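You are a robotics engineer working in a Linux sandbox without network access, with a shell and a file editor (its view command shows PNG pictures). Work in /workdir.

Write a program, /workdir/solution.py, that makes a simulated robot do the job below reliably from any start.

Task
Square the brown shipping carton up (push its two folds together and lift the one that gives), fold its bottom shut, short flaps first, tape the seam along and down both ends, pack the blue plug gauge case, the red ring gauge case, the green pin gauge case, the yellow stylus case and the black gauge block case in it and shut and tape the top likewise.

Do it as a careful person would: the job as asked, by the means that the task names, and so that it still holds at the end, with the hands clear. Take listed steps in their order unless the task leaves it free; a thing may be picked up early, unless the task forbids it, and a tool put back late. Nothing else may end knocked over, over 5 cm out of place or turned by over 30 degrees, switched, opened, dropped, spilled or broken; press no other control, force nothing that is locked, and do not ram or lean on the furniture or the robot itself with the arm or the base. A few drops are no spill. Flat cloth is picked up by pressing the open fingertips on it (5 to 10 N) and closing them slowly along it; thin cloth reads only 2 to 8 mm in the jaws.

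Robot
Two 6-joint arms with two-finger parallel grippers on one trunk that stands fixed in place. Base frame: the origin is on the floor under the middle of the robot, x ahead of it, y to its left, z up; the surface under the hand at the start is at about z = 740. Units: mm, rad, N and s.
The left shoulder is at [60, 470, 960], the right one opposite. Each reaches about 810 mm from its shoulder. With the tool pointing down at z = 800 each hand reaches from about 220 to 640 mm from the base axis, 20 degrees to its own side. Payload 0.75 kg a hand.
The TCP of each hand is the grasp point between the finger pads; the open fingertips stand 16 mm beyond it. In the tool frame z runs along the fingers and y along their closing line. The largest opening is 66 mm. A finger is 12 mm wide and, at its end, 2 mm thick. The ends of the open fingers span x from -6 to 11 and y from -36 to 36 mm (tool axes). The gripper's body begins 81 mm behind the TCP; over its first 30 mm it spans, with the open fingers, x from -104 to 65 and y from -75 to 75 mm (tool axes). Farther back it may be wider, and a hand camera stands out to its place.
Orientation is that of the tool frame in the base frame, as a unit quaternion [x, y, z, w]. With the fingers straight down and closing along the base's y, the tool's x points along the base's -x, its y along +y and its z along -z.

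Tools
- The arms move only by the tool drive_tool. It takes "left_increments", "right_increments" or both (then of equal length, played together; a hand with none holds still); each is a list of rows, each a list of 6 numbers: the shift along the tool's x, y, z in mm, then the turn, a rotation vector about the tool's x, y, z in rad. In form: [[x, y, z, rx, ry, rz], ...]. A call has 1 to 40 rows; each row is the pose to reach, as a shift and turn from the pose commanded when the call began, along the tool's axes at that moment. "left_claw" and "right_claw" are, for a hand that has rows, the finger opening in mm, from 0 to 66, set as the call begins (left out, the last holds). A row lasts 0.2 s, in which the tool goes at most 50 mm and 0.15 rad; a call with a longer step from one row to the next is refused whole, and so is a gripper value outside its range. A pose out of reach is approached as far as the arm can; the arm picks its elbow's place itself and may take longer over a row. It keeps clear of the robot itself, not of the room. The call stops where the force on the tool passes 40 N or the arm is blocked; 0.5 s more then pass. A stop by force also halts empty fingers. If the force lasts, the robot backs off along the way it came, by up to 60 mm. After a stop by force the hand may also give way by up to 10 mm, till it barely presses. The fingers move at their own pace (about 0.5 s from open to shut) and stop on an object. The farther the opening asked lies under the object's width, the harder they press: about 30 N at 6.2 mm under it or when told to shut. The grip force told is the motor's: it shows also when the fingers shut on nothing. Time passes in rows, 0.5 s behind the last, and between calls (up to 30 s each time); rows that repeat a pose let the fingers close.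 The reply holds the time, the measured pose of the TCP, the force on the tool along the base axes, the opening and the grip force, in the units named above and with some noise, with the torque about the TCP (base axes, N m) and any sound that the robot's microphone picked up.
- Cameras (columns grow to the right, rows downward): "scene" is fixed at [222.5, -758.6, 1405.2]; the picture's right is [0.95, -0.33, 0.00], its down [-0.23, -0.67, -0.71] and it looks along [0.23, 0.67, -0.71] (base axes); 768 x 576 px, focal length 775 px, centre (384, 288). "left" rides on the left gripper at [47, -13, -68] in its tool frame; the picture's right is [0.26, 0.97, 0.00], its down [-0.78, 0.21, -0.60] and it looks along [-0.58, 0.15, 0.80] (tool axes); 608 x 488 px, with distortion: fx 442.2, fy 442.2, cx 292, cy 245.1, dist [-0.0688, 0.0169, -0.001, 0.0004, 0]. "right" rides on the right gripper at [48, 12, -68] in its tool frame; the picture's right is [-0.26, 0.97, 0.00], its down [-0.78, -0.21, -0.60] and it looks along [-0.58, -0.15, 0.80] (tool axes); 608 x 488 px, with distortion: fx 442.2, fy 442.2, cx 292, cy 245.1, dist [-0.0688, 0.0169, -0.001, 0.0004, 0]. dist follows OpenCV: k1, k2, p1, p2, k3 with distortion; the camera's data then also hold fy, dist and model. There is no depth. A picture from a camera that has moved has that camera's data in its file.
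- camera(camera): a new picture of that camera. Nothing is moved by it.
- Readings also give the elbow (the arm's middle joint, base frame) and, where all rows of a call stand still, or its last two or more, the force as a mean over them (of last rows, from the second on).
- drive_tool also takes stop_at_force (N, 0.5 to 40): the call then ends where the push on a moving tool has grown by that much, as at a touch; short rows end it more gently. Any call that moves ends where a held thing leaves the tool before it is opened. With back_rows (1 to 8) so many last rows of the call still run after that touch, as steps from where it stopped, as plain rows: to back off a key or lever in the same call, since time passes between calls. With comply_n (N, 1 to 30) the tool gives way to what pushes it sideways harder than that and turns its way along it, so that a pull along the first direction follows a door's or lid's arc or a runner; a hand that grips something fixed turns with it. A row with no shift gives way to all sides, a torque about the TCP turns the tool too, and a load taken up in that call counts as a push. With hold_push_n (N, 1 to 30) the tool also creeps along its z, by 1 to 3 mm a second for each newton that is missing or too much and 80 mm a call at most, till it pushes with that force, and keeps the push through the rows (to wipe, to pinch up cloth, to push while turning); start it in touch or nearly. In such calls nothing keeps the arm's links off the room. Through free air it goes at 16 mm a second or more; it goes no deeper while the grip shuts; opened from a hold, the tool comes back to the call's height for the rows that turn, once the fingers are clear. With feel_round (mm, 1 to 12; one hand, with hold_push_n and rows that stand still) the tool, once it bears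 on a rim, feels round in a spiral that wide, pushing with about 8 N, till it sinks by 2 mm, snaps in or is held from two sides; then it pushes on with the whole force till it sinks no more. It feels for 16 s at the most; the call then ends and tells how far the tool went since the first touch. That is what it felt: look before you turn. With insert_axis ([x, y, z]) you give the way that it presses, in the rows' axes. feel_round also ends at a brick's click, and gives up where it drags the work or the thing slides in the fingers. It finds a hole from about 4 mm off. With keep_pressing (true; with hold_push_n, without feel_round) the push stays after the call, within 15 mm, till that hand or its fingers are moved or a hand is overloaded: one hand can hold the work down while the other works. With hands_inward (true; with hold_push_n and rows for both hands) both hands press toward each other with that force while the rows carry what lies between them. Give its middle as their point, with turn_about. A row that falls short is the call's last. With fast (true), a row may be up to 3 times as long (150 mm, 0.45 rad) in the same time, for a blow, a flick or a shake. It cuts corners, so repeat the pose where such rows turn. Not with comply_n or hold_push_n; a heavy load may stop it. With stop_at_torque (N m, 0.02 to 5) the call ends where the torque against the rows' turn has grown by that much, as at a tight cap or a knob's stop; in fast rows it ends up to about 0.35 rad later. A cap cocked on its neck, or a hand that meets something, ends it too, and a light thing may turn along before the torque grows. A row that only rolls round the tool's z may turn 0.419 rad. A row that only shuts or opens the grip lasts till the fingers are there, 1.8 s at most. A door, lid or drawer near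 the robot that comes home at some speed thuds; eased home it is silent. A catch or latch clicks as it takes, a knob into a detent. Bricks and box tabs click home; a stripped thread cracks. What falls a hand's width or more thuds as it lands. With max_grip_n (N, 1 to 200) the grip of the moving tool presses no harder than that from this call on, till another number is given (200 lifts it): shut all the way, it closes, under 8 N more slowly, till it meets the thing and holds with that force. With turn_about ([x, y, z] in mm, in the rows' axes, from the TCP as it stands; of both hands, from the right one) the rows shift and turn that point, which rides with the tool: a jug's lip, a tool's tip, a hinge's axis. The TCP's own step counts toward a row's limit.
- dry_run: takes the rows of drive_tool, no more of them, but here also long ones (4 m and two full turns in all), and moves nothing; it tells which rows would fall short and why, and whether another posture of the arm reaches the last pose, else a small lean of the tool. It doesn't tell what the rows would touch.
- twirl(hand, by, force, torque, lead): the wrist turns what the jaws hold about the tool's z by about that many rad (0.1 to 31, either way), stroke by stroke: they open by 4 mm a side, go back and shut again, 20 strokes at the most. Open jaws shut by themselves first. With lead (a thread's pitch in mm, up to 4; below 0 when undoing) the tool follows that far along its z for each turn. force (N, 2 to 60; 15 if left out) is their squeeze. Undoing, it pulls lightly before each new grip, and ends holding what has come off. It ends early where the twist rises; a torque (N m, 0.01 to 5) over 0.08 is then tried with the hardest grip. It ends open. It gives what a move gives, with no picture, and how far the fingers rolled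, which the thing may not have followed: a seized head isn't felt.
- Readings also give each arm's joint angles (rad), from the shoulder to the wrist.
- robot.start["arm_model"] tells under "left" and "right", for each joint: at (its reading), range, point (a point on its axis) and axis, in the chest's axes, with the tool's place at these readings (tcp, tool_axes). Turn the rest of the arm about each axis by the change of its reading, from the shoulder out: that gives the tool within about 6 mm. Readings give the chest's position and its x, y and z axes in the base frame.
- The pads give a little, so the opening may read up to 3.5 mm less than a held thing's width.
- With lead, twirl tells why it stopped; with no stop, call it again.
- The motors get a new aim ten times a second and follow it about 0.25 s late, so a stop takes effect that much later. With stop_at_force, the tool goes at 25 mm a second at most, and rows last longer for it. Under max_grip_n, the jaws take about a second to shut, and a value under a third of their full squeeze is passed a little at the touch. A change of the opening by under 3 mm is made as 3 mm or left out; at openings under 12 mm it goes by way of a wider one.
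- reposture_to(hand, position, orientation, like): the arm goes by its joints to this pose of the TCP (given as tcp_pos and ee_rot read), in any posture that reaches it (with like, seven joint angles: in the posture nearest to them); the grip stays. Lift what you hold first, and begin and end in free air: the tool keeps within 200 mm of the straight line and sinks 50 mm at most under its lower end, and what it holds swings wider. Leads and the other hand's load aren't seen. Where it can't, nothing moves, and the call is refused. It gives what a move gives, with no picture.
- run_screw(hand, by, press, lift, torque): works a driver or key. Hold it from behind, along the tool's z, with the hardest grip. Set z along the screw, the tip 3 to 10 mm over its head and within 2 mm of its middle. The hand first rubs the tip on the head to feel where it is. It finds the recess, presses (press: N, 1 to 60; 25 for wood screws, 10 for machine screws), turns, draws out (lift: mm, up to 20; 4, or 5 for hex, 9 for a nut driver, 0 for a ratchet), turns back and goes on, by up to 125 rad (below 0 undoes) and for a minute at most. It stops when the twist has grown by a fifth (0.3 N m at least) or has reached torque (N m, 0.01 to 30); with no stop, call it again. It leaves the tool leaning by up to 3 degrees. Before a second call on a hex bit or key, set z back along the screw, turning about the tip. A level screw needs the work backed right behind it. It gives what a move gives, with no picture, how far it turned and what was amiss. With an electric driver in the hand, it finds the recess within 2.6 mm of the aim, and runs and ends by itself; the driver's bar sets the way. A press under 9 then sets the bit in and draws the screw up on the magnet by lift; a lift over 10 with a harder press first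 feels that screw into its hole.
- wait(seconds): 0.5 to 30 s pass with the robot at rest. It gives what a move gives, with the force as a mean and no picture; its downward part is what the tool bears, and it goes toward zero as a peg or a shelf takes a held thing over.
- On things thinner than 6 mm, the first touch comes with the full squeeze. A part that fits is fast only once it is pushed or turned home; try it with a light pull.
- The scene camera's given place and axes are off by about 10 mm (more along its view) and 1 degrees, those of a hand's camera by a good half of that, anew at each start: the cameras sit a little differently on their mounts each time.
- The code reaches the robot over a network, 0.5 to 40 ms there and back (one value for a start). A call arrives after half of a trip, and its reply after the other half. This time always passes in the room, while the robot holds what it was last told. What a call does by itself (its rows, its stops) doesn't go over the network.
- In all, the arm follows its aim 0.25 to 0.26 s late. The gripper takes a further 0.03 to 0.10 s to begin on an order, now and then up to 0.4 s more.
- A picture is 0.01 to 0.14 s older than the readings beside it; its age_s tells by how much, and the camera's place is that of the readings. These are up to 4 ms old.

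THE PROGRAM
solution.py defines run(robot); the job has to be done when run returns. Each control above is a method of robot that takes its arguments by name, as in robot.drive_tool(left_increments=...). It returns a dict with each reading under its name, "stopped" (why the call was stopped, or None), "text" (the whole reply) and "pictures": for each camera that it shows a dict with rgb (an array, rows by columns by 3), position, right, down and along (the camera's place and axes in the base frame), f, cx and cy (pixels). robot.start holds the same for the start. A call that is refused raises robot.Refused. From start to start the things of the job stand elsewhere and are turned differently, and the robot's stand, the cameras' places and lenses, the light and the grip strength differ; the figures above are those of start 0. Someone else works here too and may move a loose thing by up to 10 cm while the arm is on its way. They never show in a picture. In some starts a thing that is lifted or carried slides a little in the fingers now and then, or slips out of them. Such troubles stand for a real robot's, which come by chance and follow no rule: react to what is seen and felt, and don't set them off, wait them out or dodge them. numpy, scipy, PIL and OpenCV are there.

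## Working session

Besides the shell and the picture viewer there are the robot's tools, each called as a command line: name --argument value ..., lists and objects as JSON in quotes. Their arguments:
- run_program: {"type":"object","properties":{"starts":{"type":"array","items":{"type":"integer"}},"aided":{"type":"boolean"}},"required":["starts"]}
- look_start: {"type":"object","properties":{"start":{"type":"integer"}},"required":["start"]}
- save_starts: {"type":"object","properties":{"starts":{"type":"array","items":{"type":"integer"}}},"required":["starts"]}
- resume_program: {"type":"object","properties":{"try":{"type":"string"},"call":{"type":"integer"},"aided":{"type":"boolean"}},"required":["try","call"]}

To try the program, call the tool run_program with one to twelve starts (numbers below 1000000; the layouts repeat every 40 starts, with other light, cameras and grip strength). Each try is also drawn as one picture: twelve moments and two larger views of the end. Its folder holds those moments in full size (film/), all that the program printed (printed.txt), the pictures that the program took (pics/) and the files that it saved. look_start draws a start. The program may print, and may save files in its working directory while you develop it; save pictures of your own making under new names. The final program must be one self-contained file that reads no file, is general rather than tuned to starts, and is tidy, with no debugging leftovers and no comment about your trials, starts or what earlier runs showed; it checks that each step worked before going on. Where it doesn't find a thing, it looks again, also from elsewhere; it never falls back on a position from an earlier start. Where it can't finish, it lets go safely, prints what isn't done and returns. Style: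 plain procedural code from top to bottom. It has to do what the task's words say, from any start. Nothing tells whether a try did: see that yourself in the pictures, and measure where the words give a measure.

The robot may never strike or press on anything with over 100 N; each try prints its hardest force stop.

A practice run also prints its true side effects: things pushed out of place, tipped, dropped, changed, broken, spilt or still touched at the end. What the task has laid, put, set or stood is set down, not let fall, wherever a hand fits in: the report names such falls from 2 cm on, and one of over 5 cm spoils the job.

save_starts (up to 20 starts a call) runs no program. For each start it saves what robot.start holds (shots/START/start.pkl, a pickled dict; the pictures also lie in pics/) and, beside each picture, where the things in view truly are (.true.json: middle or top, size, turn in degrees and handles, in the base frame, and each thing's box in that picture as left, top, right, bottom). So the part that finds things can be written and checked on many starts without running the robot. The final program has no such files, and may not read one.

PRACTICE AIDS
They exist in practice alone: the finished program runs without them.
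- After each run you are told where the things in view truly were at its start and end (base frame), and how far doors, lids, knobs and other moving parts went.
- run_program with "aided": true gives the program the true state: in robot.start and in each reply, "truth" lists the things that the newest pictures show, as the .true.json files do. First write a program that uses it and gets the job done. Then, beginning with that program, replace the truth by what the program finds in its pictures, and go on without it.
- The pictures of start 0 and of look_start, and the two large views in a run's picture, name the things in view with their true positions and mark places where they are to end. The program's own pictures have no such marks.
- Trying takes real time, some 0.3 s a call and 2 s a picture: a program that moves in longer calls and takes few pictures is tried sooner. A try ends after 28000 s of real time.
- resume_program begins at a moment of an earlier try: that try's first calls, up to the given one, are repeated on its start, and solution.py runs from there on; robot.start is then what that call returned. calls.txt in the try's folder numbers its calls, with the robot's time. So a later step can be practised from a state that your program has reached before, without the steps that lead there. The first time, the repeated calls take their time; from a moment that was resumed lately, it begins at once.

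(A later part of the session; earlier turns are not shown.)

View /workdir/runs/082_start4027/film.png

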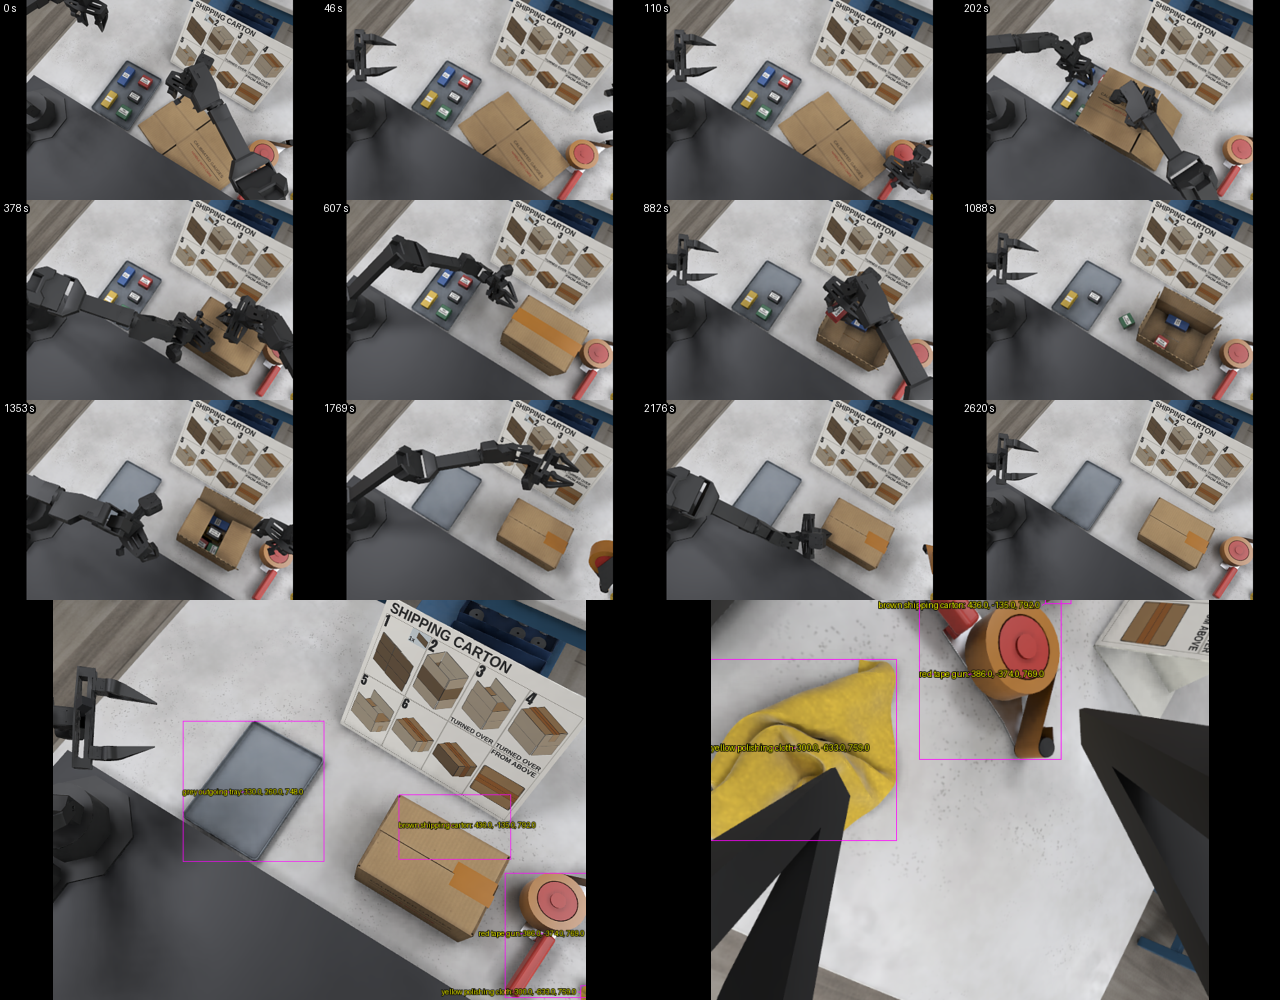

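View /workdir/runs/082_start4407/film.png

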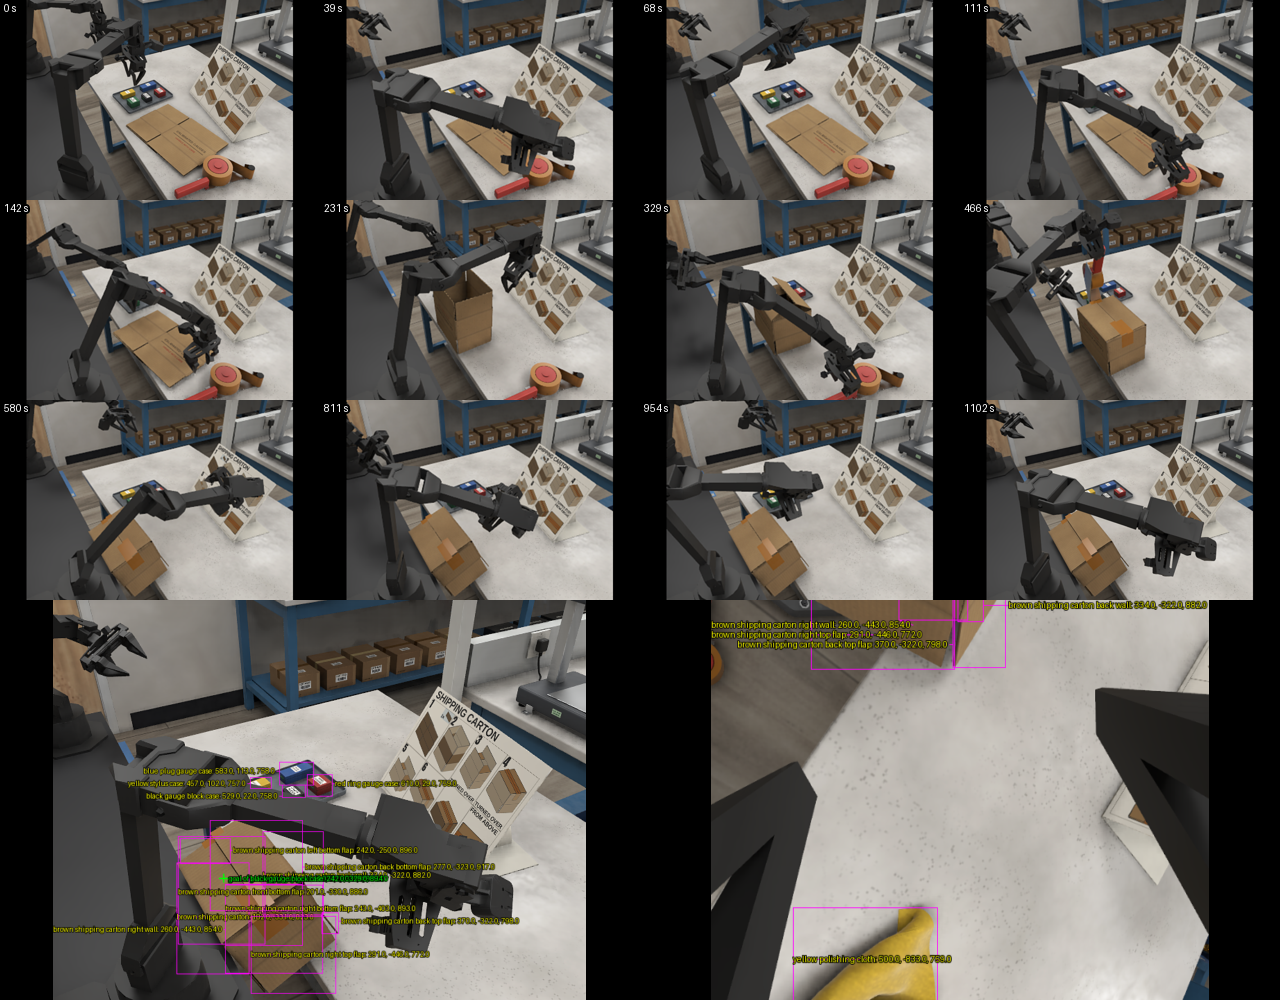

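```bash
cd /workdir; cat dev/mo.py; tail -n +21 tmp/mock_a.txt | cut -c1-60
```

```text
import numpy as np
from scipy.spatial.transform import Rotation

X, Y, Z = np.eye(3)
rad = np.radians
HANDS = ('left', 'right')
SIDE = {'left': -1.0, 'right': 1.0}
SHOULDER = {'left': np.array([60., 470., 960.]), 'right': np.array([60., -470., 960.])}
UPPER, FORE, WRIST = np.hypot(60, 300), 300., 199.8
BEND = np.arctan2(60, 300)
LIMITS = np.array([[-3.0, 3.0], [-1.77, 1.19], [0.1, 3.05], [-3.0, 3.0], [0.2, 2.16], [-3.0, 3.0]])
FLANGE = np.array([[0, 0, 1.], [0, 1, 0], [-1, 0, 0]])
STIFFNESS = np.array([165., 200., 330., 70., 130., 16.])
SAG = np.array([0, 0.0027, 0.0014, 0.007, 0.004, 0])
FRICTION = np.array([0.003, 0.0072, 0.0075, 0.003, 0.004, 0.003])
GEARING = np.array([0.0003, 0.0015, 0.0002, 0.0005, 0.0005, 0])
HAND_BALLS = [[0, -55, -92, 26], [0, 55, -92, 26], [0, 0, -95, 36], [60, -15, -68, 16], [60, 15, -68, 16], [60, 0, -90, 28],
              [-55, 0, -117, 33], [-88, 0, -117, 33], [0, 0, -145, 42], [0, 0, -200, 48]]
PIVOT = np.array([0, 0, 11.5])
S = {}


class Trouble(Exception):
    pass


def check(fine, complaint):
    if not fine:
        raise Trouble(complaint)


def unit(v):
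    v = np.asarray(v, float)
    return v / np.linalg.norm(v)


def mat(r):
    return Rotation.from_rotvec(r).as_matrix()


def rot(axis, angle):
    x, y, z = unit(axis)
    K = np.array([[0, -z, y], [z, 0, -x], [-y, x, 0]])
    return np.eye(3) + np.sin(angle) * K + (1 - np.cos(angle)) * K @ K


def rotvec(R):
    return Rotation.from_matrix(R).as_rotvec()


def frame(z, x):
    z = unit(z)
    x = unit(np.asarray(x, float) - np.dot(x, z) * z)
    return np.column_stack([x, np.cross(z, x), z])


def chain(hand, q):
    s, (foot, G) = SIDE[hand], S[hand]['foot']
    A = G @ rot(Z, s * q[0])
    elbow = foot + A @ rot(Y, q[1]) @ [60., 0, 300.]
    B = A @ rot(Y, q[1] + q[2] - np.pi / 2)
    wrist = elbow + B[:, 0] * FORE
    C = B @ rot(X, s * q[3])
    D = C @ rot(Y, q[4])
    R = D @ rot(X, s * q[5]) @ FLANGE
    points = np.array([foot, foot, elbow, wrist, wrist, wrist])
    axes = np.array([s * G[:, 2], A[:, 1], A[:, 1], s * B[:, 0], C[:, 1], s * D[:, 0]])
    return wrist + R[:, 2] * WRIST, R, points, axes


def fk(hand, q):
    return chain(hand, q)[:2]


def ik(hand, p, R):
    s, (foot, G) = SIDE[hand], S[hand]['foot']
    w = (np.asarray(p) - R[:, 2] * WRIST - foot) @ G
    d = min(np.linalg.norm(w), UPPER + FORE - 0.001)
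    q1 = np.arctan2(w[1], w[0])
    q2 = np.arctan2(np.hypot(w[0], w[1]), w[2]) - np.arccos((UPPER**2 + d * d - FORE**2) / (2 * UPPER * d)) - BEND
    q3 = np.pi - np.arccos((UPPER**2 + FORE**2 - d * d) / (2 * UPPER * FORE)) + BEND
    M = (G @ rot(Z, q1) @ rot(Y, q2 + q3 - np.pi / 2)).T @ R @ FLANGE.T
    return np.array([s * q1, q2, q3, s * np.arctan2(M[1, 0], -M[2, 0]), np.arccos(np.clip(M[0, 0], -1, 1)),
                     s * np.arctan2(M[0, 1], M[0, 2])])


def spare_reach(hand, p, R):
    return UPPER + FORE - 2 - np.linalg.norm(p - R[:, 2] * WRIST - S[hand]['foot'][0])


def margin(hand, p, R):
    """How many mm of reach an arm has to spare in a pose; 0.01 rad to a joint's limit counts as 1 mm."""
    q = ik(hand, p, R) - S[hand]['offset']
    return min(100 * (q - LIMITS[:, 0]).min(), 100 * (LIMITS[:, 1] - q).min(), spare_reach(hand, p, R))


def freedom(hand, p, R):
    """Like margin, but the tool also has to keep away from its own shoulder."""
    return min(margin(hand, p, R), np.linalg.norm((p - SHOULDER[hand])[:2]) - 170)


def reachable(hand, p, R, push=(0, 0, 0)):
    """This pose, leaned a few degrees about the tip if the arm falls short of it."""
    tip = p + R @ S[hand]['tip']
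    for _ in range(24):
        if spare_reach(hand, p, R) < 0:
            R = rot(np.cross(p - R[:, 2] * WRIST - tip, SHOULDER[hand] - tip), rad(0.5)) @ R
        elif margin(hand, p, R) < -2:
            R = max((rot(axis, rad(0.5)) @ R for axis in (X, Y, Z, -X, -Y, -Z)), key=lambda R: margin(hand, tip - R @ S[hand]['tip'], R))
        else:
            break
        p = tip - R @ S[hand]['tip']
    return p, R, np.asarray(push, float)


def torques(points, axes, at, force):
    return np.sum(np.cross((at - points) / 1000, force) * axes, axis=1)


def weight_torques(hand, q):
    p, R, points, axes = chain(hand, q)
    g = torques(points, axes, points[3] + 100 * R[:, 2], 9.8 * Z)
    g[:3] += torques(points, axes, (points[2] + points[3]) / 2, 7.8 * Z)[:3]
    g[:2] += torques(points, axes, (points[0] + points[2]) / 2, 9.8 * Z)[:2]
    return g


def call(name, **arguments):
    try:
        reply = getattr(S['robot'], name)(**arguments)
    except S['robot'].Refused as refusal:
        raise Trouble(str(refusal))
    S['now'].update(reply)
    S['heard'] += str(reply.get('heard', ''))
    return reply


def width(hand):
    return S['now'][hand + '_gripper_width']


def reading(hand):
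    return np.array(S['now'][hand + '_tcp_pos'], float), Rotation.from_quat(S['now'][hand + '_ee_rot']).as_matrix()


def joints(hand):
    (p, R), (foot, G) = reading(hand), S[hand]['foot']
    return ik(hand, foot + G @ (p - SHOULDER[hand]), G @ R) + S[hand]['offset']


def pose(hand):
    return fk(hand, joints(hand))


def goal(hand):
    return fk(hand, S[hand]['q'])


def restart(hand):
    """Commands the arm to stay where it is, so that its commanded pose is known again."""
    S[hand].update(q=joints(hand), slip=np.zeros(6), trim=np.zeros(6))
    p, R = S[hand]['sent'] = command(hand, S[hand]['q'], np.zeros(3))
    call('reposture_to', hand=hand, position=p.tolist(), orientation=Rotation.from_matrix(R).as_quat().tolist(),
         like=list(S['now'][hand + '_joint angles']))


def command(hand, q, push):
    """The pose to send so that the soft, rubbing joints come to q while the tool pushes with this force."""
    arm = S[hand]
    arm['slip'] = np.clip(arm['slip'] + (q - arm['q']) / 0.004, -1, 1)
    arm['q'], arm['push'] = q, push
    p, R, points, axes = chain(hand, q)
    load = torques(points, axes, p + R @ arm['tip'], push) + torques(points, axes, p + R @ arm['load'][1], arm['load'][0] * Z)
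    g = weight_torques(hand, q)
    give = load / STIFFNESS + SAG * g + (FRICTION + GEARING * np.abs(g + load)) * arm['slip']
    (p, R), (foot, G) = fk(hand, q - arm['offset'] + give + arm['trim']), arm['foot']
    return SHOULDER[hand] + (p - foot) @ G, G.T @ R


def play(tracks, **options):
    """tracks: for each hand a list of (joint angles, push), one for each row."""
    poses = {h: [S[h]['sent']] for h in tracks}
    for row in zip(*tracks.values()):
        steps = {h: (*poses[h][-1], *command(h, *aim)) for h, aim in zip(tracks, row)}
        n = int(max(max(np.linalg.norm(p1 - p0) / 48, np.linalg.norm(rotvec(R1 @ R0.T)) / 0.145) for p0, R0, p1, R1 in steps.values())) + 1
        for h, (p0, R0, p1, R1) in steps.items():
            poses[h] += [(p0 + t * (p1 - p0), mat(t * rotvec(R1 @ R0.T)) @ R0) for t in np.arange(1, n + 1) / n]
    for first in range(1, len(poses[h]), 40):
        arguments = dict(options)
        for hand, way in poses.items():
            p0, R0 = way[first - 1]
            arguments[hand + '_increments'] = [np.r_[R0.T @ (p - p0), rotvec(R0.T @ R)].tolist() for p, R in way[first:first + 40]]
            S[hand]['sent'] = way[first:first + 40][-1]
        reply = call('drive_tool', **arguments)
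        stopped = reply['stopped'] or next((key for key in reply if 'out of reach' in key), None)
        if stopped:
            for hand in tracks:
                restart(hand)
            raise Trouble(stopped)


def move(left=None, right=None, speed=25., turn=0.1, hold=0, by_joints=False, **options):
    """Takes the hands through lists of (position, axes) or (position, axes, push)."""
    ways = {h: [(*goal(h), S[h]['push'])] + [reachable(h, *pose) for pose in way] for h, way in (('left', left), ('right', right)) if way}
    if any(spare_reach(h, *pose[:2]) < -2 for h in ways for pose in ways[h]):
        raise Trouble('an arm does not reach that far')
    tracks = {h: [] for h in ways}
    for i in range(len(next(iter(ways.values()))) - 1):
        def between(h, t):
            (p0, R0, f0), (p1, R1, f1) = ways[h][i:i + 2]
            if by_joints:
                return (1 - t) * ik(h, p0, R0) + t * ik(h, p1, R1), f0 + t * (f1 - f0)
            return ik(h, p0 + t * (p1 - p0), mat(t * rotvec(R1 @ R0.T)) @ R0), f0 + t * (f1 - f0)
        need = 0
        for h in ways:
            P = [fk(h, between(h, t)[0]) for t in np.linspace(0, 1, 7)]
            need = max(need, np.linalg.norm(ways[h][i + 1][2] - ways[h][i][2]) / 6,
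                       *[6 * max(np.linalg.norm(b[0] - a[0]) / speed, np.linalg.norm(rotvec(b[1] @ a[1].T)) / turn) for a, b in zip(P, P[1:])])
        n = int(need) + 1
        for h in ways:
            tracks[h] += [between(h, (j + 1) / n) for j in range(n)]
    for h, track in tracks.items():
        Q = np.array([q for q, _ in track])
        within = np.clip(Q, *(LIMITS + [-0.03, 0.02]).T + S[h]['offset'])
        check(max(map(length, Q, within)) < 25 and np.abs(np.diff([S[h]['q'], *Q], axis=0)).max() < 1, f'the {h} arm cannot go there')
        track[:] = [(q, push) for q, (_, push) in zip(within, track)]
        track += track[-1:] * hold
    play(tracks, **options)


def settle(*hands, within=2.5):
    for _ in range(3):
        off = [h for h in hands if np.linalg.norm(np.subtract(*[p + R @ S[h]['tip'] for p, R in (pose(h), goal(h))])) > within]
        if not off:
            return
        for h in off:
            miss = S[h]['q'] - joints(h)
            short = miss * S[h]['slip'] > 0
            S[h]['trim'] = S[h]['trim'] + np.clip(miss, -0.02, 0.02) * np.where(short, 1, 0.5)
            S[h]['slip'] = np.where(np.abs(miss) > 0.002, np.sign(miss), S[h]['slip'])
        play({h: [(S[h]['q'], S[h]['push'])] for h in off})


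def balls(hand, q, opening, held=()):
    """Spheres (x, y, z, radius) that wrap the hand, its load and the forearm."""
    p, R, points, _ = chain(hand, q)
    local = np.array([[2, s * (opening / 2 + out), z, r] for s in (-1, 1) for out, z, r in ((2, 8, 9), (8, -20, 17), (12, -50, 22))]
                     + HAND_BALLS + list(held), float)
    forearm = [np.r_[points[3] + t * (points[2] - points[3]), 45] for t in (0.25, 0.5, 0.75, 1)]
    return np.vstack([np.c_[p + local[:, :3] @ R.T, local[:, 3]], forearm])


def distances(points, skip=()):
    """From each point to each of the boxes that wrap the known things."""
    boxes = [box for name, boxes in S['things'].items() if name not in skip for box in boxes]
    centres, axes, halves = (np.array(column) for column in zip(*boxes))
    d = np.abs(np.einsum('nbi,bij->nbj', points[:, None] - centres, axes)) - halves
    return np.linalg.norm(np.maximum(d, 0), axis=2) + np.minimum(d.max(axis=2), 0)


def gaps(hand, q, opening):
    """From each sphere of an arm to each sphere of the other arm and to each known thing."""
    B, other = balls(hand, q, opening, S[hand]['held']), S['other arm']
    return np.hstack([np.linalg.norm(B[:, None, :3] - other[:, :3], axis=2) - other[:, 3], distances(B[:, :3])]) - B[:, 3:]


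def mind_other(hand):
    other = HANDS[hand == 'left']
    S['other arm'] = balls(other, S[other]['q'], width(other), S[other]['held'])


def room(ways, opening=66, skip=('carton', 'table')):
    """Yields how many mm the arms have to spare along these ways."""
    poses = [(hand, *pose[:2]) for hand, way in ways.items() for pose in way]
    for hand, p, R in poses:
        yield freedom(hand, p, R)
    for hand, p, R in poses:
        B = balls(hand, ik(hand, p, R), opening)
        yield (distances(B[:, :3], skip) - B[:, 3:]).min()


def choose(options, rooms, enough=15, slack=0):
    """Of (cost, option) pairs the option that is best by its least room minus its cost; None if all lack more room than the slack."""
    best, chosen = -np.inf, None
    for cost, option in sorted(options, key=lambda pair: pair[0]):
        least = enough
        if least - cost <= best:
            break
        for spare in rooms(option):
            least = min(least, spare)
            if least < -slack or least - cost <= best:
                break
        else:
            best, chosen = least - cost, option
    return chosen


def length(a, b):
    """About how many mm an arm sweeps between two postures."""
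    return np.abs((b - a) * [450, 450, 350, 120, 220, 90]).sum()


def travel(hand, to, opening=None, **options):
    """Takes one hand to a pose round everything that is known to stand in the way."""
    mind_other(hand)
    S[hand]['trim'] = np.zeros(6)
    if opening is not None:
        options[hand + '_claw'] = opening
    first, last, opening = S[hand]['q'], ik(hand, *reachable(hand, *to)[:2]), max(width(hand), opening or 0)
    need = np.minimum(np.minimum(gaps(hand, first, opening), gaps(hand, last, opening)) - 4, 25)

    def free(a, b):
        steps = np.linspace(0, 1, int(length(a, b) / 30) + 3)[1:]
        return all((gaps(hand, a + t * (b - a), opening) >= need).all() for t in steps[np.argsort(np.abs(steps - 0.5))])

    rng = np.random.default_rng(0)
    nodes, ways = [first], [[]]
    ends, backs = [last], [[last]]
    way = [last] if free(first, last) else None
    for spread in np.repeat([0.15, 0.3, 0.5, 0.8], 4):
        if way:
            break
        tries = first + rng.uniform(-0.1, 1.1, (25, 1)) * (last - first) + rng.normal(size=(25, 6)) * spread - [0, spread / 2, 0, 0, 0, 0]
        for q in sorted(np.clip(tries, LIMITS[:, 0] + [0.1, 0.1, 0.4, 0.1, 0.1, 0.1], LIMITS[:, 1] - 0.1), key=lambda q: length(first, q) + length(q, last)):
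            if (gaps(hand, q, opening) < need).any():
                continue
            i, j = (next((k for k in np.argsort([length(n, q) for n in tree])[:3] if free(tree[k], q)), None) for tree in (nodes, ends))
            if i is not None and j is not None:
                way = ways[i] + [q] + backs[j]
                break
            if i is not None:
                nodes.append(q), ways.append(ways[i] + [q])
            if j is not None:
                ends.append(q), backs.append([q] + backs[j])
    if not way:
        raise Trouble(f'no free way for the {hand} arm')
    move(**{hand: [fk(hand, q) for q in way]}, by_joints=True, **{'speed': 40, 'turn': 0.14, **options})


def trust(hand, errors):
    """Takes on the errors of the joint readings (6), of the camera's mount (3 + 3) and of the arm's foot (3 + 2)."""
    S[hand].update(offset=errors[:6], mount=(errors[6:9], mat(errors[9:12])), foot=(SHOULDER[hand] + errors[12:15], mat([*errors[15:], 0])))


def carry(hand, tip=(2, 0, 16), load=(0, PIVOT), held=(), undo=None):
    """Notes a hand's working point, the weight and middle of its load, the spheres that wrap this, and how to set it down again."""
    S[hand].update(tip=np.array(tip, float), load=load, held=list(held), undo=undo)


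def begin(robot):
    S.update(robot=robot, now=dict(robot.start), heard='', tries=0, left={}, right={},
             things=dict(shoulders=[(at - 60 * Z, np.eye(3), np.array([50, 50, 110])) for at in SHOULDER.values()]))
    for hand in HANDS:
        carry(hand)
        trust(hand, np.zeros(17))
20 ok T1042 cpu25 | gun room 20; gun room 24; plan [-90 -10]
21 ok T1031 cpu28 | gun room 24; gun room 24; plan [0 0] 0 0
22 ok T1141 cpu7 | gun room 22; gun room 25; plan [-30 0] 0 
23 ok T1109 cpu7 | gun room 24; gun room 30; plan [0 0] 0 16
24 ok T1106 cpu7 | gun room 17; gun room 16; plan [-30 -20] 
25 ok T1088 cpu9 | gun room 2; gun room 2; plan [15 -20] 0 0
26 ok T1063 cpu7 | gun room 2; gun room 22; plan [15 -40] 0 
27 ok T1190 cpu9 | gun room 2; gun room 24; plan [45 -30] 24
28 ok T1125 cpu7 | gun room 11; gun room 12; plan [-15 -20] 
29 ok T1096 cpu9 | gun room 3; gun room 26; plan [30 -50] 12
30 ok T1132 cpu7 | gun room 14; gun room 23; plan [0 0] 0 0 
31 ok T1131 cpu15 | gun room 11; gun room 12; plan [-15 -30]
32 ok T1045 cpu7 | gun room 8; gun room 26; plan [0 0] 0 0 5
33 ok T1072 cpu10 | gun room 13; gun room 15; plan [0 0] 0 0
34 ok T1173 cpu19 | gun room 21; gun room 17; plan [-45 -50]
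35 ok T1165 cpu8 | gun room 16; gun room 18; plan [-75 -40] 
36 ok T1065 cpu43 | gun room 11; gun room 14; plan [0 0] 0 8
37 ok T1184 cpu32 | gun room 18; gun room 19; plan [-30 -30]
38 ok T1126 cpu38 | gun room 14; gun room 16; plan [0 0] 0 0
39 ok T1132 cpu18 | gun room 12; gun room 14; plan [0 0] 0 0
```

```bash
cd /workdir; ls runs/082_start4407 | head; ls runs/082_start4407/film; head -c 600 runs/082_start4407/calls.txt; echo; awk -F'[ :]+' '{print}' runs/082_start4407/calls.txt | sed -n '150,215p' | cut -c1-260
```

```text
calls.txt
film
film.png
pics
printed.txt
solution.py
00_0s.png
01_39s.png
02_68s.png
03_111s.png
04_142s.png
05_231s.png
06_329s.png
07_466s.png
08_580s.png
09_811s.png
10_954s.png
11_1102s.png
1 0.8 s reposture_to
2 1.5 s reposture_to
3 5.4 s drive_tool
4 8.5 s drive_tool
5 12.3 s drive_tool
6 12.3 s camera
7 15.0 s drive_tool
8 15.0 s camera
9 20.4 s drive_tool
10 20.4 s camera
11 22.5 s drive_tool
12 22.5 s camera
13 25.4 s drive_tool
14 25.4 s camera
15 31.2 s drive_tool
16 31.2 s camera
17 33.1 s drive_tool
18 33.1 s camera
19 36.1 s drive_tool
20 36.1 s camera
21 38.6 s drive_tool
22 38.6 s camera
23 44.5 s drive_tool
24 44.5 s camera
25 47.1 s drive_tool
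26 47.1 s camera
27 50.4 s drive_tool
28 50.4 s camera
29 53.8 s drive_tool
30 53.8 s camera
31 62.3 s drive_tool
32 63.5 s 
150 408.8 s drive_tool
151 411.5 s drive_tool
152 416.2 s drive_tool
153 417.9 s drive_tool
154 419.1 s drive_tool
155 421.7 s drive_tool
156 424.6 s drive_tool
157 424.6 s camera
158 429.3 s drive_tool
159 429.3 s camera
160 432.3 s drive_tool
161 432.3 s camera
162 436.3 s drive_tool
163 436.3 s camera
164 439.3 s drive_tool
165 441.5 s drive_tool
166 450.1 s drive_tool
167 457.3 s drive_tool
168 465.8 s drive_tool
169 474.4 s drive_tool
170 476.3 s drive_tool
171 481.8 s drive_tool
172 484.6 s drive_tool
173 489.3 s drive_tool
174 491.0 s drive_tool
175 491.8 s reposture_to
176 494.8 s drive_tool
177 495.5 s reposture_to
178 496.8 s drive_tool
179 500.9 s drive_tool
180 504.1 s drive_tool
181 509.2 s drive_tool
182 516.9 s drive_tool
183 517.6 s reposture_to
184 518.4 s reposture_to
185 522.5 s drive_tool
186 523.2 s reposture_to
187 524.8 s drive_tool
188 527.7 s drive_tool
189 530.0 s drive_tool
190 535.6 s drive_tool
191 538.8 s drive_tool
192 541.0 s drive_tool
193 541.0 s camera
194 541.0 s camera
195 550.3 s drive_tool
196 551.3 s drive_tool
197 551.3 s camera
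198 551.3 s camera
199 559.0 s drive_tool
200 562.6 s drive_tool
201 562.6 s camera
202 562.6 s camera
203 570.9 s drive_tool
204 571.9 s drive_tool
205 571.9 s camera
206 571.9 s camera
207 580.4 s drive_tool
208 585.4 s drive_tool
209 585.4 s camera
210 585.4 s camera
211 592.5 s drive_tool
212 593.5 s drive_tool
213 593.5 s camera
214 593.5 s camera
215 601.2 s reposture_to
```

```bash
cd /workdir; grep -n -i "reach" runs/082_start4027/calls.txt | cut -c1-400 | head; cat dev/ways.py
```

```text
from see import *


def sin(degrees):
    return np.sin(rad(degrees))


def cos(degrees):
    return np.cos(rad(degrees))


def at(place, R, push=(0, 0, 0), point=(2, 0, 16)):
    """The pose that puts a point of the hand, as a rule its tip, at a place."""
    return np.asarray(place, float) - R @ point, R, np.asarray(push, float)


def lean(toward, degrees, x):
    return frame(-Z * cos(degrees) - unit(toward) * sin(degrees), x)


def sliding(place, to, R):
    """A hand that presses down on a place and draws it to another."""
    return [at(place + 60 * Z, R), at(place + 8 * Z, R), at(place, R, -7 * Z), at(to, R, 4 * unit(to - place) - 7 * Z), at(to + 3 * Z, R), at(to + 60 * Z, R)]


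def squaring(x, back, angles, off=0, up=0):
    """The hands at the two folds of the carton as it opens to these angles; the left one leans back toward the robot by so many degrees."""
    w, u = sides(x)
    front = np.r_[x[:2], TABLE + 3.5 + up] + u * 80 * np.cos(x[3])
    way = dict(left=[], right=[])
    for angle in angles:
        wall = Z * sin(angle) - u * cos(angle)
        squeeze, inward = (np.interp(angle, [3, 8, 22, 38, 50, 65, 76, 100, 120], f) * (off == 0) for f in (
            [16, 18, 18, 9, 4, 3, 3, 2, 2], [0, 0, 0, 0, 4, 10, 16, 16, 9]))
        down = 4 * Z * (up == 0)
        R = rot(u, -rad(back)) @ lean(u, np.interp(angle, [45, 75], [26, 31]), -w)
        way['left'].append(at(front + u * (119 + off) - 1.5 * Z, R, -np.interp(angle, [65, 76], [squeeze, 0]) * u - down))
        way['right'].append(at(front - u * (115 + off) + wall * 163, lean(u, np.interp(angle, [20, 80], [0, 27]), -u),
                               squeeze * u - inward * wall, (-8, 0, 7)))
    return way


def tipping(x, to, angles, back=0):
    """The right hand at the upper long flap of the lying carton as it is stood up and carried to another place."""
    way = []
    for angle in angles:
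        now = x[:3] + (to[:3] - x[:3]) * angle / 90
        w, u = sides(now)
        along = rot(u, rad(20 + angle * 7 / 9)) @ w
        hinge = np.r_[now[:2], TABLE + 130.5 * sin(angle) + 83.5 * cos(angle)] + rot(u, rad(angle)) @ (81.7 * Z - 50.5 * w)
        way.append((hinge - along * (35 + back), frame(along, -u)))
    return dict(right=way)


def short_folding(x, height, angles, radius=48, off=0):
    """The inner fingers of both hands on the short flaps as these are bent in to these angles."""
    w, u = sides(x)
    way = dict(left=[], right=[])
    for hand, o, back in zip(HANDS, (u, -u), (15, 5)):
        for angle in angles:
            flap, out = Z * cos(angle) - o * sin(angle), o * cos(angle) + Z * sin(angle)
            R = frame(-Z - o * np.tan(rad(np.interp(angle, [0, 90, 160], [25, 20, 12]))) + w * np.tan(rad(back)), -w)
            way[hand].append(at(np.r_[x[:2], height + 47] + o * 116.7 + flap * radius + out * (3 + off) + w * 20, R, -3 * out * (angle > 140),
                                (6, -34 * np.sign(R[:, 1] @ o), 16)))
    return way


def long_folding(x, height, angles, radius=60, off=0, press=0):
    """The shut fingers of both hands on the long flaps as these are bent to these angles."""
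    w, u = sides(x)
    return {hand: [at(np.r_[x[:2], height + 50.5] + o * 81.7 + (Z * cos(a) - o * sin(a)) * radius + (o * cos(a) + Z * sin(a)) * (3 + off)
                      + u * (45 + ahead * cos(a)), R, -press * Z * (a > 88)) for a in angles]
            for hand, o, ahead, R in (('left', -w, 0, lean(u - w, 45, u - w) @ rot(Z, rad(150))), ('right', w, 10, lean(-u, 30, u)))}


def spreading(x, angles, off=0, up=0):
    """The edges of both hands' shut fingers inside the long top flaps as these are bent outward to these angles."""
    w, u = sides(x)
    return {hand: [at(np.r_[x[:2], TABLE + 103 + up] + o * (79 - off) + (Z * cos(a) + o * sin(a)) * 66 + u * along, R) for a in angles]
            for hand, o, along, R in (('left', -w, 35, lean(u, 42, -u) @ rot(Z, rad(60))), ('right', w, 50, lean(-u, 25, u) @ rot(Z, rad(-90))))}


def holding(x, height, whole, ups):
    """The left hand holding the carton: at a corner for a whole strip, else astride the seam."""
    w, u = sides(x)
    top = np.r_[x[:2], height + 52.3]
    if whole:
        R = lean(u - w, 58, u - w)
        return dict(left=[at(top + 70 * u - 60 * w + up * Z, R @ rot(Z, rad(25)), -16 * Z * (up < 0.5)) for up in ups])
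    return dict(left=[at(top + 75 * u + (up + 1.7) * Z, lean(u, 45, -u), -12 * Z * (up < 0.5), (8, 0, 16)) for up in ups])


def gun_pose(roller, ahead, slant, rock, push=(0, 0, 0)):
    """The pose that puts the gun's roller at a place, with its handle slanting ahead and rocked in the fingers by so many degrees."""
    swing, length, side = S['gun']
    along, forward, across = -Z * cos(slant) - ahead * sin(slant), ahead * cos(slant) - Z * sin(slant), np.cross(ahead, Z)
    R = rot(across, -rad(rock)) @ frame(along * cos(swing) - across * sin(swing), across)
    return at(roller - length * along - 33 * forward + side * across, R, push, PIVOT)


def taping(x, height, whole):
    """The right hand's ways for one strip of tape: to its start, along the seam, down the right end, and through the cut."""
    w, s = sides(x)[0], -sides(x)[1]
    top = np.r_[x[:2], height + 52.3]
    if whole:
        start = [(-153, 45, 25, 7, 0, 0), (-150, -40, 14, 7, 0, 0)]
        seam = [(-140, -40, 14, -6.5, 0, 0), (-131.5, -40, 14, -6.5, 6, 0), (-131.5, -25, 15, -6.5, 6, -2), (-131.5, -5, 18, -6.5, 6, -2),
                (-130.5, 6, 20, -6.5, 3, -2), (-123.5, 13, 22, -6.5, 2, -1), (-113.5, 12, 25, -6.5, 2, 3), (-93, 12, 30, -6.5, 2, 6),
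                (0, 12, 40, -6.5, 2, 6)]
    else:
        start = [(130, 70, 25, 0, 0, 0), (20, 50, 25, 0, 0, 0)]
        seam = [(20, 30, 25, -6.5, 0, 0), (20, 12, 25, -6.5, 0, 6), (35, 12, 30, -6.5, 2, 6)]
    seam += [(103, 12, 58, -6.5, 2, 6), (118, 12, 58, -6.5, 2, 4)]
    end = [(132, 13, 58, -6.5, 2, 0), (140, 0, 59, -6.5, 0, 0), (138, -24, 60, -6.5, 0, 0), (135, -29, 60, 8, 0, 0), (131.5, -29, 60, 8, -6, 0),
           (131.5, -52, 60, 8, -6, 1)]
    cut = [(131.5, -52, 45, 8, -4, 0), (131.5, -52, 33, 8, -4, 0)]
    away = [(180, -45, 30, 8, 0, 0), (215, 60, 25, 8, 0, 0)]
    drift = [-135, -110, 120], [4, 11, 11 + 5 * (height == HEIGHTS['flaps'])] if whole else [6.5] * 3
    return [dict(right=[gun_pose(top + along * s + up * Z - np.interp(along, *drift) * w, s, slant, rock, forward * s - down * Z)
                        for along, up, slant, rock, forward, down in part]) for part in (start, seam, end, cut, away)]


def rolling(x, to, second, angles, lift=0, squeeze=0, off=0):
    """Both hands on the short walls of the carton as it is given a quarter turn, top toward the robot, and carried to another place."""
    deep, high, away, up = (91.7, 83.5, 2, 45) if second else (83.5, 91.7, 40, 55)
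    way = dict(left=[], right=[])
    for angle in angles:
        now = x[:3] + (to[:3] - x[:3]) * angle / 90
        w, u = sides(now)
        grip = np.r_[now[:2], TABLE + lift + deep * sin(angle) + high * cos(angle)] + rot(u, -rad(angle)) @ (away * w + up * Z)
        for hand, o in zip(HANDS, (u, -u)):
            way[hand].append(at(grip + o * (119 + off), rot(u, rad(105 - angle)) @ lean(o, 77.5, o), -o * squeeze, (3, 0, 16)))
    return way


def gun_lean(x):
    """By how many degrees the hand leans toward the robot at the handle of the lying gun."""
    return np.interp(x[0], [400, 480], [-4, 10])


def gun_lifting(x, heights, back=132):
    """The right hand at the handle of the lying gun, so many mm behind the roll, and on the arc on which the gun comes to hang."""
    ahead, left = sides(x)
    grip = np.r_[x[:2], TABLE + 39] - back * ahead - 26 * left
    return dict(right=[(grip + ahead * np.interp(up, [30, 60, 120, 180], [0, 12, 42, 72]) + up * Z, lean(-ahead, gun_lean(x), -ahead)) for up in heights])


def gun_laying(x, follow):
    """The right hand setting the hanging gun down on its nose and laying it over; it leans along with the gun for so many degrees."""
    (swing, length, _), (ahead, left), last = S['gun'], sides(x), gun_lean(x)
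    nose = np.r_[x[:2], TABLE] + 116 * ahead - 26 * left
    return dict(right=[at(nose - (length + 10) * (ahead * sin(a) - Z * cos(a)) + 29 * (ahead * cos(a) + Z * sin(a)) * min(a / 15, 1) + up * Z,
                          lean(-ahead, tilt, -ahead), point=PIVOT)
                       for a, tilt, up in ((0, swing, 50), (0, swing, 15), (15, swing + min(follow, 15), 0), (32, swing + follow, 0), (34, 25, 0), (45, 20, 0),
                                           (60, last + 5, 0), (75, last + 2, 0), (90, last, 0))])


def gun_toppling(x):
    """The right hand rolling the gun over onto its plate, when it has come to lie on the edge of its roll."""
    ahead, left = sides(x)
    return [at(np.r_[x[:2], TABLE + 79 * cos(a) + 27 * sin(a)] - (S['gun'][1] - 116) * ahead + (a / 3 - 26) * left,
               rot(ahead, rad(a)) @ lean(-ahead, gun_lean(x), -ahead), point=PIVOT) for a in (0, 20, 40, 55)]


def gun_fetching(origin, axes, turn, swing, back):
    """The right hand at the handle of the gun, however this lies, and lifting it clear of the carton. The closing line is turned about
    the handle, and the hand swung about the closing line, by so many degrees."""
    along, line = axes[:, 0], rot(axes[:, 0], rad(turn)) @ axes[:, 1]
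    z = rot(line, rad(swing)) @ along
    R, grip = frame(z, np.cross(line, z)), origin + axes @ [-back, -26, 0]
    nose, first = grip + (back + 116) * along, np.degrees(np.arcsin(-along[2]))
    away, righting = 45 * unit((origin - top_of(S['carton'])) * [1, 1, 0]), rotvec(frame(-Z, np.cross(Z, line)) @ R.T)
    return [at(grip - 60 * z, R, point=PIVOT)] + [
        at(nose + (back + 116) * (Z * sin(a) - unit(along * [1, 1, 0]) * cos(a)) + t * away + up * Z, mat(t * righting) @ R, point=PIVOT)
        for t, up in ((0, 0), (0.25, 0), (0.5, 0), (0.75, 0), (1, 0), (1, 100)) for a in [first + t * max(52 - first, 0)]]


def dragging(x, ups):
    """The right hand astride the right flap of the standing carton."""
    w, u = sides(x)
    return [at(np.r_[x[:2], HEIGHTS[S['rests on']] + 78 + up] - 116.7 * u, lean(-w, 0, -w)) for up in ups]


def floor(x):
    """The height of the tray's floor or of the table, whichever lies at this place."""
    return TABLE + 4 * np.all(np.abs(sides(S['tray'])[:, :2] @ (x[:2] - S['tray'][:2])) < [135, 95])


def size_of(colour):
    return np.array(S['lies'][colour][1])


def grip_height(colour):
    return max(size_of(colour)[2] - 16, 16)


def gripping(colour, x, turn, pitch, ups):
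    """A hand astride a case, turned and leaning by so many degrees."""
    along = rot(Z, x[2] + rad(turn)) @ X
    return [at(np.r_[x[:2], floor(x) + grip_height(colour) + up], lean(-along, pitch, along), point=PIVOT) for up in ups]


def berth(colour):
    """Where a case goes in the carton, clear of the short flaps' sweep: how far beyond the middle, how far to the left, and how high."""
    long, wide, _ = size_of(colour)
    return dict(blue=(14 + wide / 2, 0, 0), red=(wide / 2 - 74, 7 + long / 2, 0), green=(wide / 2 - 74, -long / 2, 0), yellow=(7, 0, 0),
                black=(7, 0, size_of('yellow')[2]))[colour]


def packing(x, colour, facing, ups):
    """The right hand lowering a case into the carton, leaning so that its broad body stays in the middle; facing is the side of its camera."""
    (across, along, beneath), (w, u) = berth(colour), sides(x)
    R = frame(-Z + (across * w + (along - 11 * facing) * u) / 112, facing * u)
    half = np.sign(across) * size_of(colour)[1] / 2
    return dict(right=[at(np.r_[x[:2], TABLE + 5 + beneath + up] + (across - half) * w + along * u, R, -4 * Z * (up == 0),
                          PIVOT + [0, -half * np.sign(R[:, 1] @ w), grip_height(colour)]) for up in ups])


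def parting(x, R, ups):
    """The right hand with its fingers down in the middle of the carton, turned about as in these axes."""
    u = sides(x)[1] * np.sign(R[:, 0] @ sides(x)[1])
    return [at(np.r_[x[:2], TABLE + 16 + up], lean(u, 6, u)) for up in ups]


def packed_top(x, colour):
    """Points all over the top of a case that lies at its place in the carton."""
    (across, along, beneath), (long, wide, high) = berth(colour), size_of(colour)
    spots = grid((-wide / 2, -long / 2), (wide / 2, long / 2), 3, 0)[..., :2] + [across, along]
    return spots @ sides(x) + np.r_[x[:2], TABLE + 7 + beneath + high]


def wrap_gun(origin, axes):
    S['things']['gun'] = [(origin, axes @ rot(Z, a), np.array([48, 27, 27])) for a in rad([0, 60, 120])] + [
        (origin + axes @ [-124, -26, 0], axes, np.array([64, 12, 19])), (origin + axes @ [30, -42, 0], axes, np.array([90, 32, 27]))]


def note_gun(x):
    S['gun place'] = np.array(x)
    wrap_gun(*level(x, TABLE + 29))


def note_tray(x):
    S['tray'] = x
    centre, axes = level(x, TABLE + 3)
    S['things']['tray'] = [(centre + axes @ at, axes, np.array(half)) for at, half in (
        ([131, 0, 0], [4, 95, 8]), ([-131, 0, 0], [4, 95, 8]), ([0, 91, 0], [135, 4, 8]), ([0, -91, 0], [135, 4, 8]))]


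def note_case(colour, x):
    S['cases'][colour] = x
    S['things'][colour] = [(*level(x, floor(x) + size_of(colour)[2] / 2), size_of(colour) / 2)]


def wrap_carton(x):
    S['carton'] = np.array(x)
    S['things']['carton'] = [(face.mean(axis=0), frame(np.cross(a, b), a), np.array([np.linalg.norm(a), np.linalg.norm(b), 5]) / 2)
                             for face in carton_shape(x) for a, b in [face[[1, 3]] - face[0]]]


def note_carton(x, rests=None):
    """Notes what the carton is about to be like. Till it has been looked at, what it was like before stays possible."""
    S['rests on'] = rests or S['rests on']
    S['guesses'].insert(0, (S['rests on'], np.array(x)))
    wrap_carton(x)


def note_room(leaflet, clutter):
    S['things'].update(table=[(np.array([500, 0, TABLE - 100]), np.eye(3), np.array([900, 1500, 100]))],
                       stand=[(np.array([0, 0, 783]), np.eye(3), np.array([195, 700, 50]))],
                       clutter=[(np.array([500, clutter - 300, TABLE]), np.eye(3), np.array([400, 300, 55]))],
                       leaflet=[(np.r_[leaflet, TABLE] + [104, 0, 132], rot(Y, rad(37)), np.array([4, 350, 166]))])


def outline(x, deep, long):
    """Points round the foot of a rectangle with these half sizes."""
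    return rims(block(*level(x, TABLE + 8), np.array([deep, long, 0]))[-1:], 40)[0]


def sliding_rooms(x, to, deep, long, skip):
    """Room for sliding a rectangle with these half sizes from one place to another."""
    first = np.minimum(distances(outline(x, deep, long), skip).min(axis=0), 5)
    for t in (1, 0.5, 0.25, 0.1):
        yield 12 + 4 * (distances(outline(x + t * (to - x), deep, long), skip).min(axis=0) - first).min()


def flat_rooms(x, to, back):
    """Room for sliding the flat carton to another place and squaring it there."""
    nearest = outline(to, 131, 196)[:, 0].min()
    yield min(to[0] - S['edge'] - 60, nearest - S['edge'] + 106, nearest - 183)
    yield from room(dict(left=squaring(to, back, [2, 76], 10)['left'] + squaring(to, back, [76])['left']), 0)
    yield from room(dict(right=squaring(to, back, [2, 20], 10)['right'] + squaring(to, back, [45, 70, 90, 110, 138])['right']))
    yield from sliding_rooms(x, to, 131, 196, ('carton', 'table', 'stand'))
    lying = np.r_[to[:2] + 80 * np.cos(to[3]) * sides(to)[1][:2], to[2]]
    for back in (0, 80):
        yield from room(tipping(lying, lying, [0], back))


def standing_rooms(x, deep):
    """Room for the carton itself at this place."""
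    yield outline(x, deep, 119)[:, 0].min() - S['edge'] + 10
    yield distances(outline(x, deep, 119), ('carton', 'table')).min() - 5


def closing_rooms(x, height):
    """Room for folding and taping the upper end of the carton at this place."""
    yield from standing_rooms(x, 84)
    skip = ('carton', 'table', 'gun')
    for part in taping(x, height, True):
        yield from room(part, 22, skip)
    yield from room(short_folding(x, height, [153, 100, 50, 0]))
    yield from room(long_folding(x, height, [95, 50, 0, -40]), 0)
    yield from room(holding(x, height, False, [0, 60]))
    yield from room(holding(x, height, True, [0, 30]), 0)
    if height == HEIGHTS['flaps']:
        yield from room(rolling(x, x, False, [0], off=12), 40)
    centre, axes = level(x, height)
    hand = balls('right', ik('right', *gun_lifting(S['gun place'], [0])['right'][0]), 66)
    yield (np.linalg.norm(np.maximum(np.abs((hand[:, :3] - centre) @ axes)[:, :2] - [84, 119], 0), axis=1) - hand[:, 3])[:-4].min()


def lying_rooms(x):
    """Room for laying the carton on its side at this place and for taking it up again."""
    yield from standing_rooms(x, 92)
    yield from room(rolling(x, x, False, [90], off=12), 40)
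    yield from room(rolling(x, x, True, [0], off=12), 40)


def upright_rooms(x):
    """Room for setting the carton on its bottom at this place and for spreading its top flaps."""
    yield from standing_rooms(x, 84)
    yield from room(rolling(x, x, True, [90], off=12), 40)
    yield from room(spreading(x, [0, 36]), 0)
```

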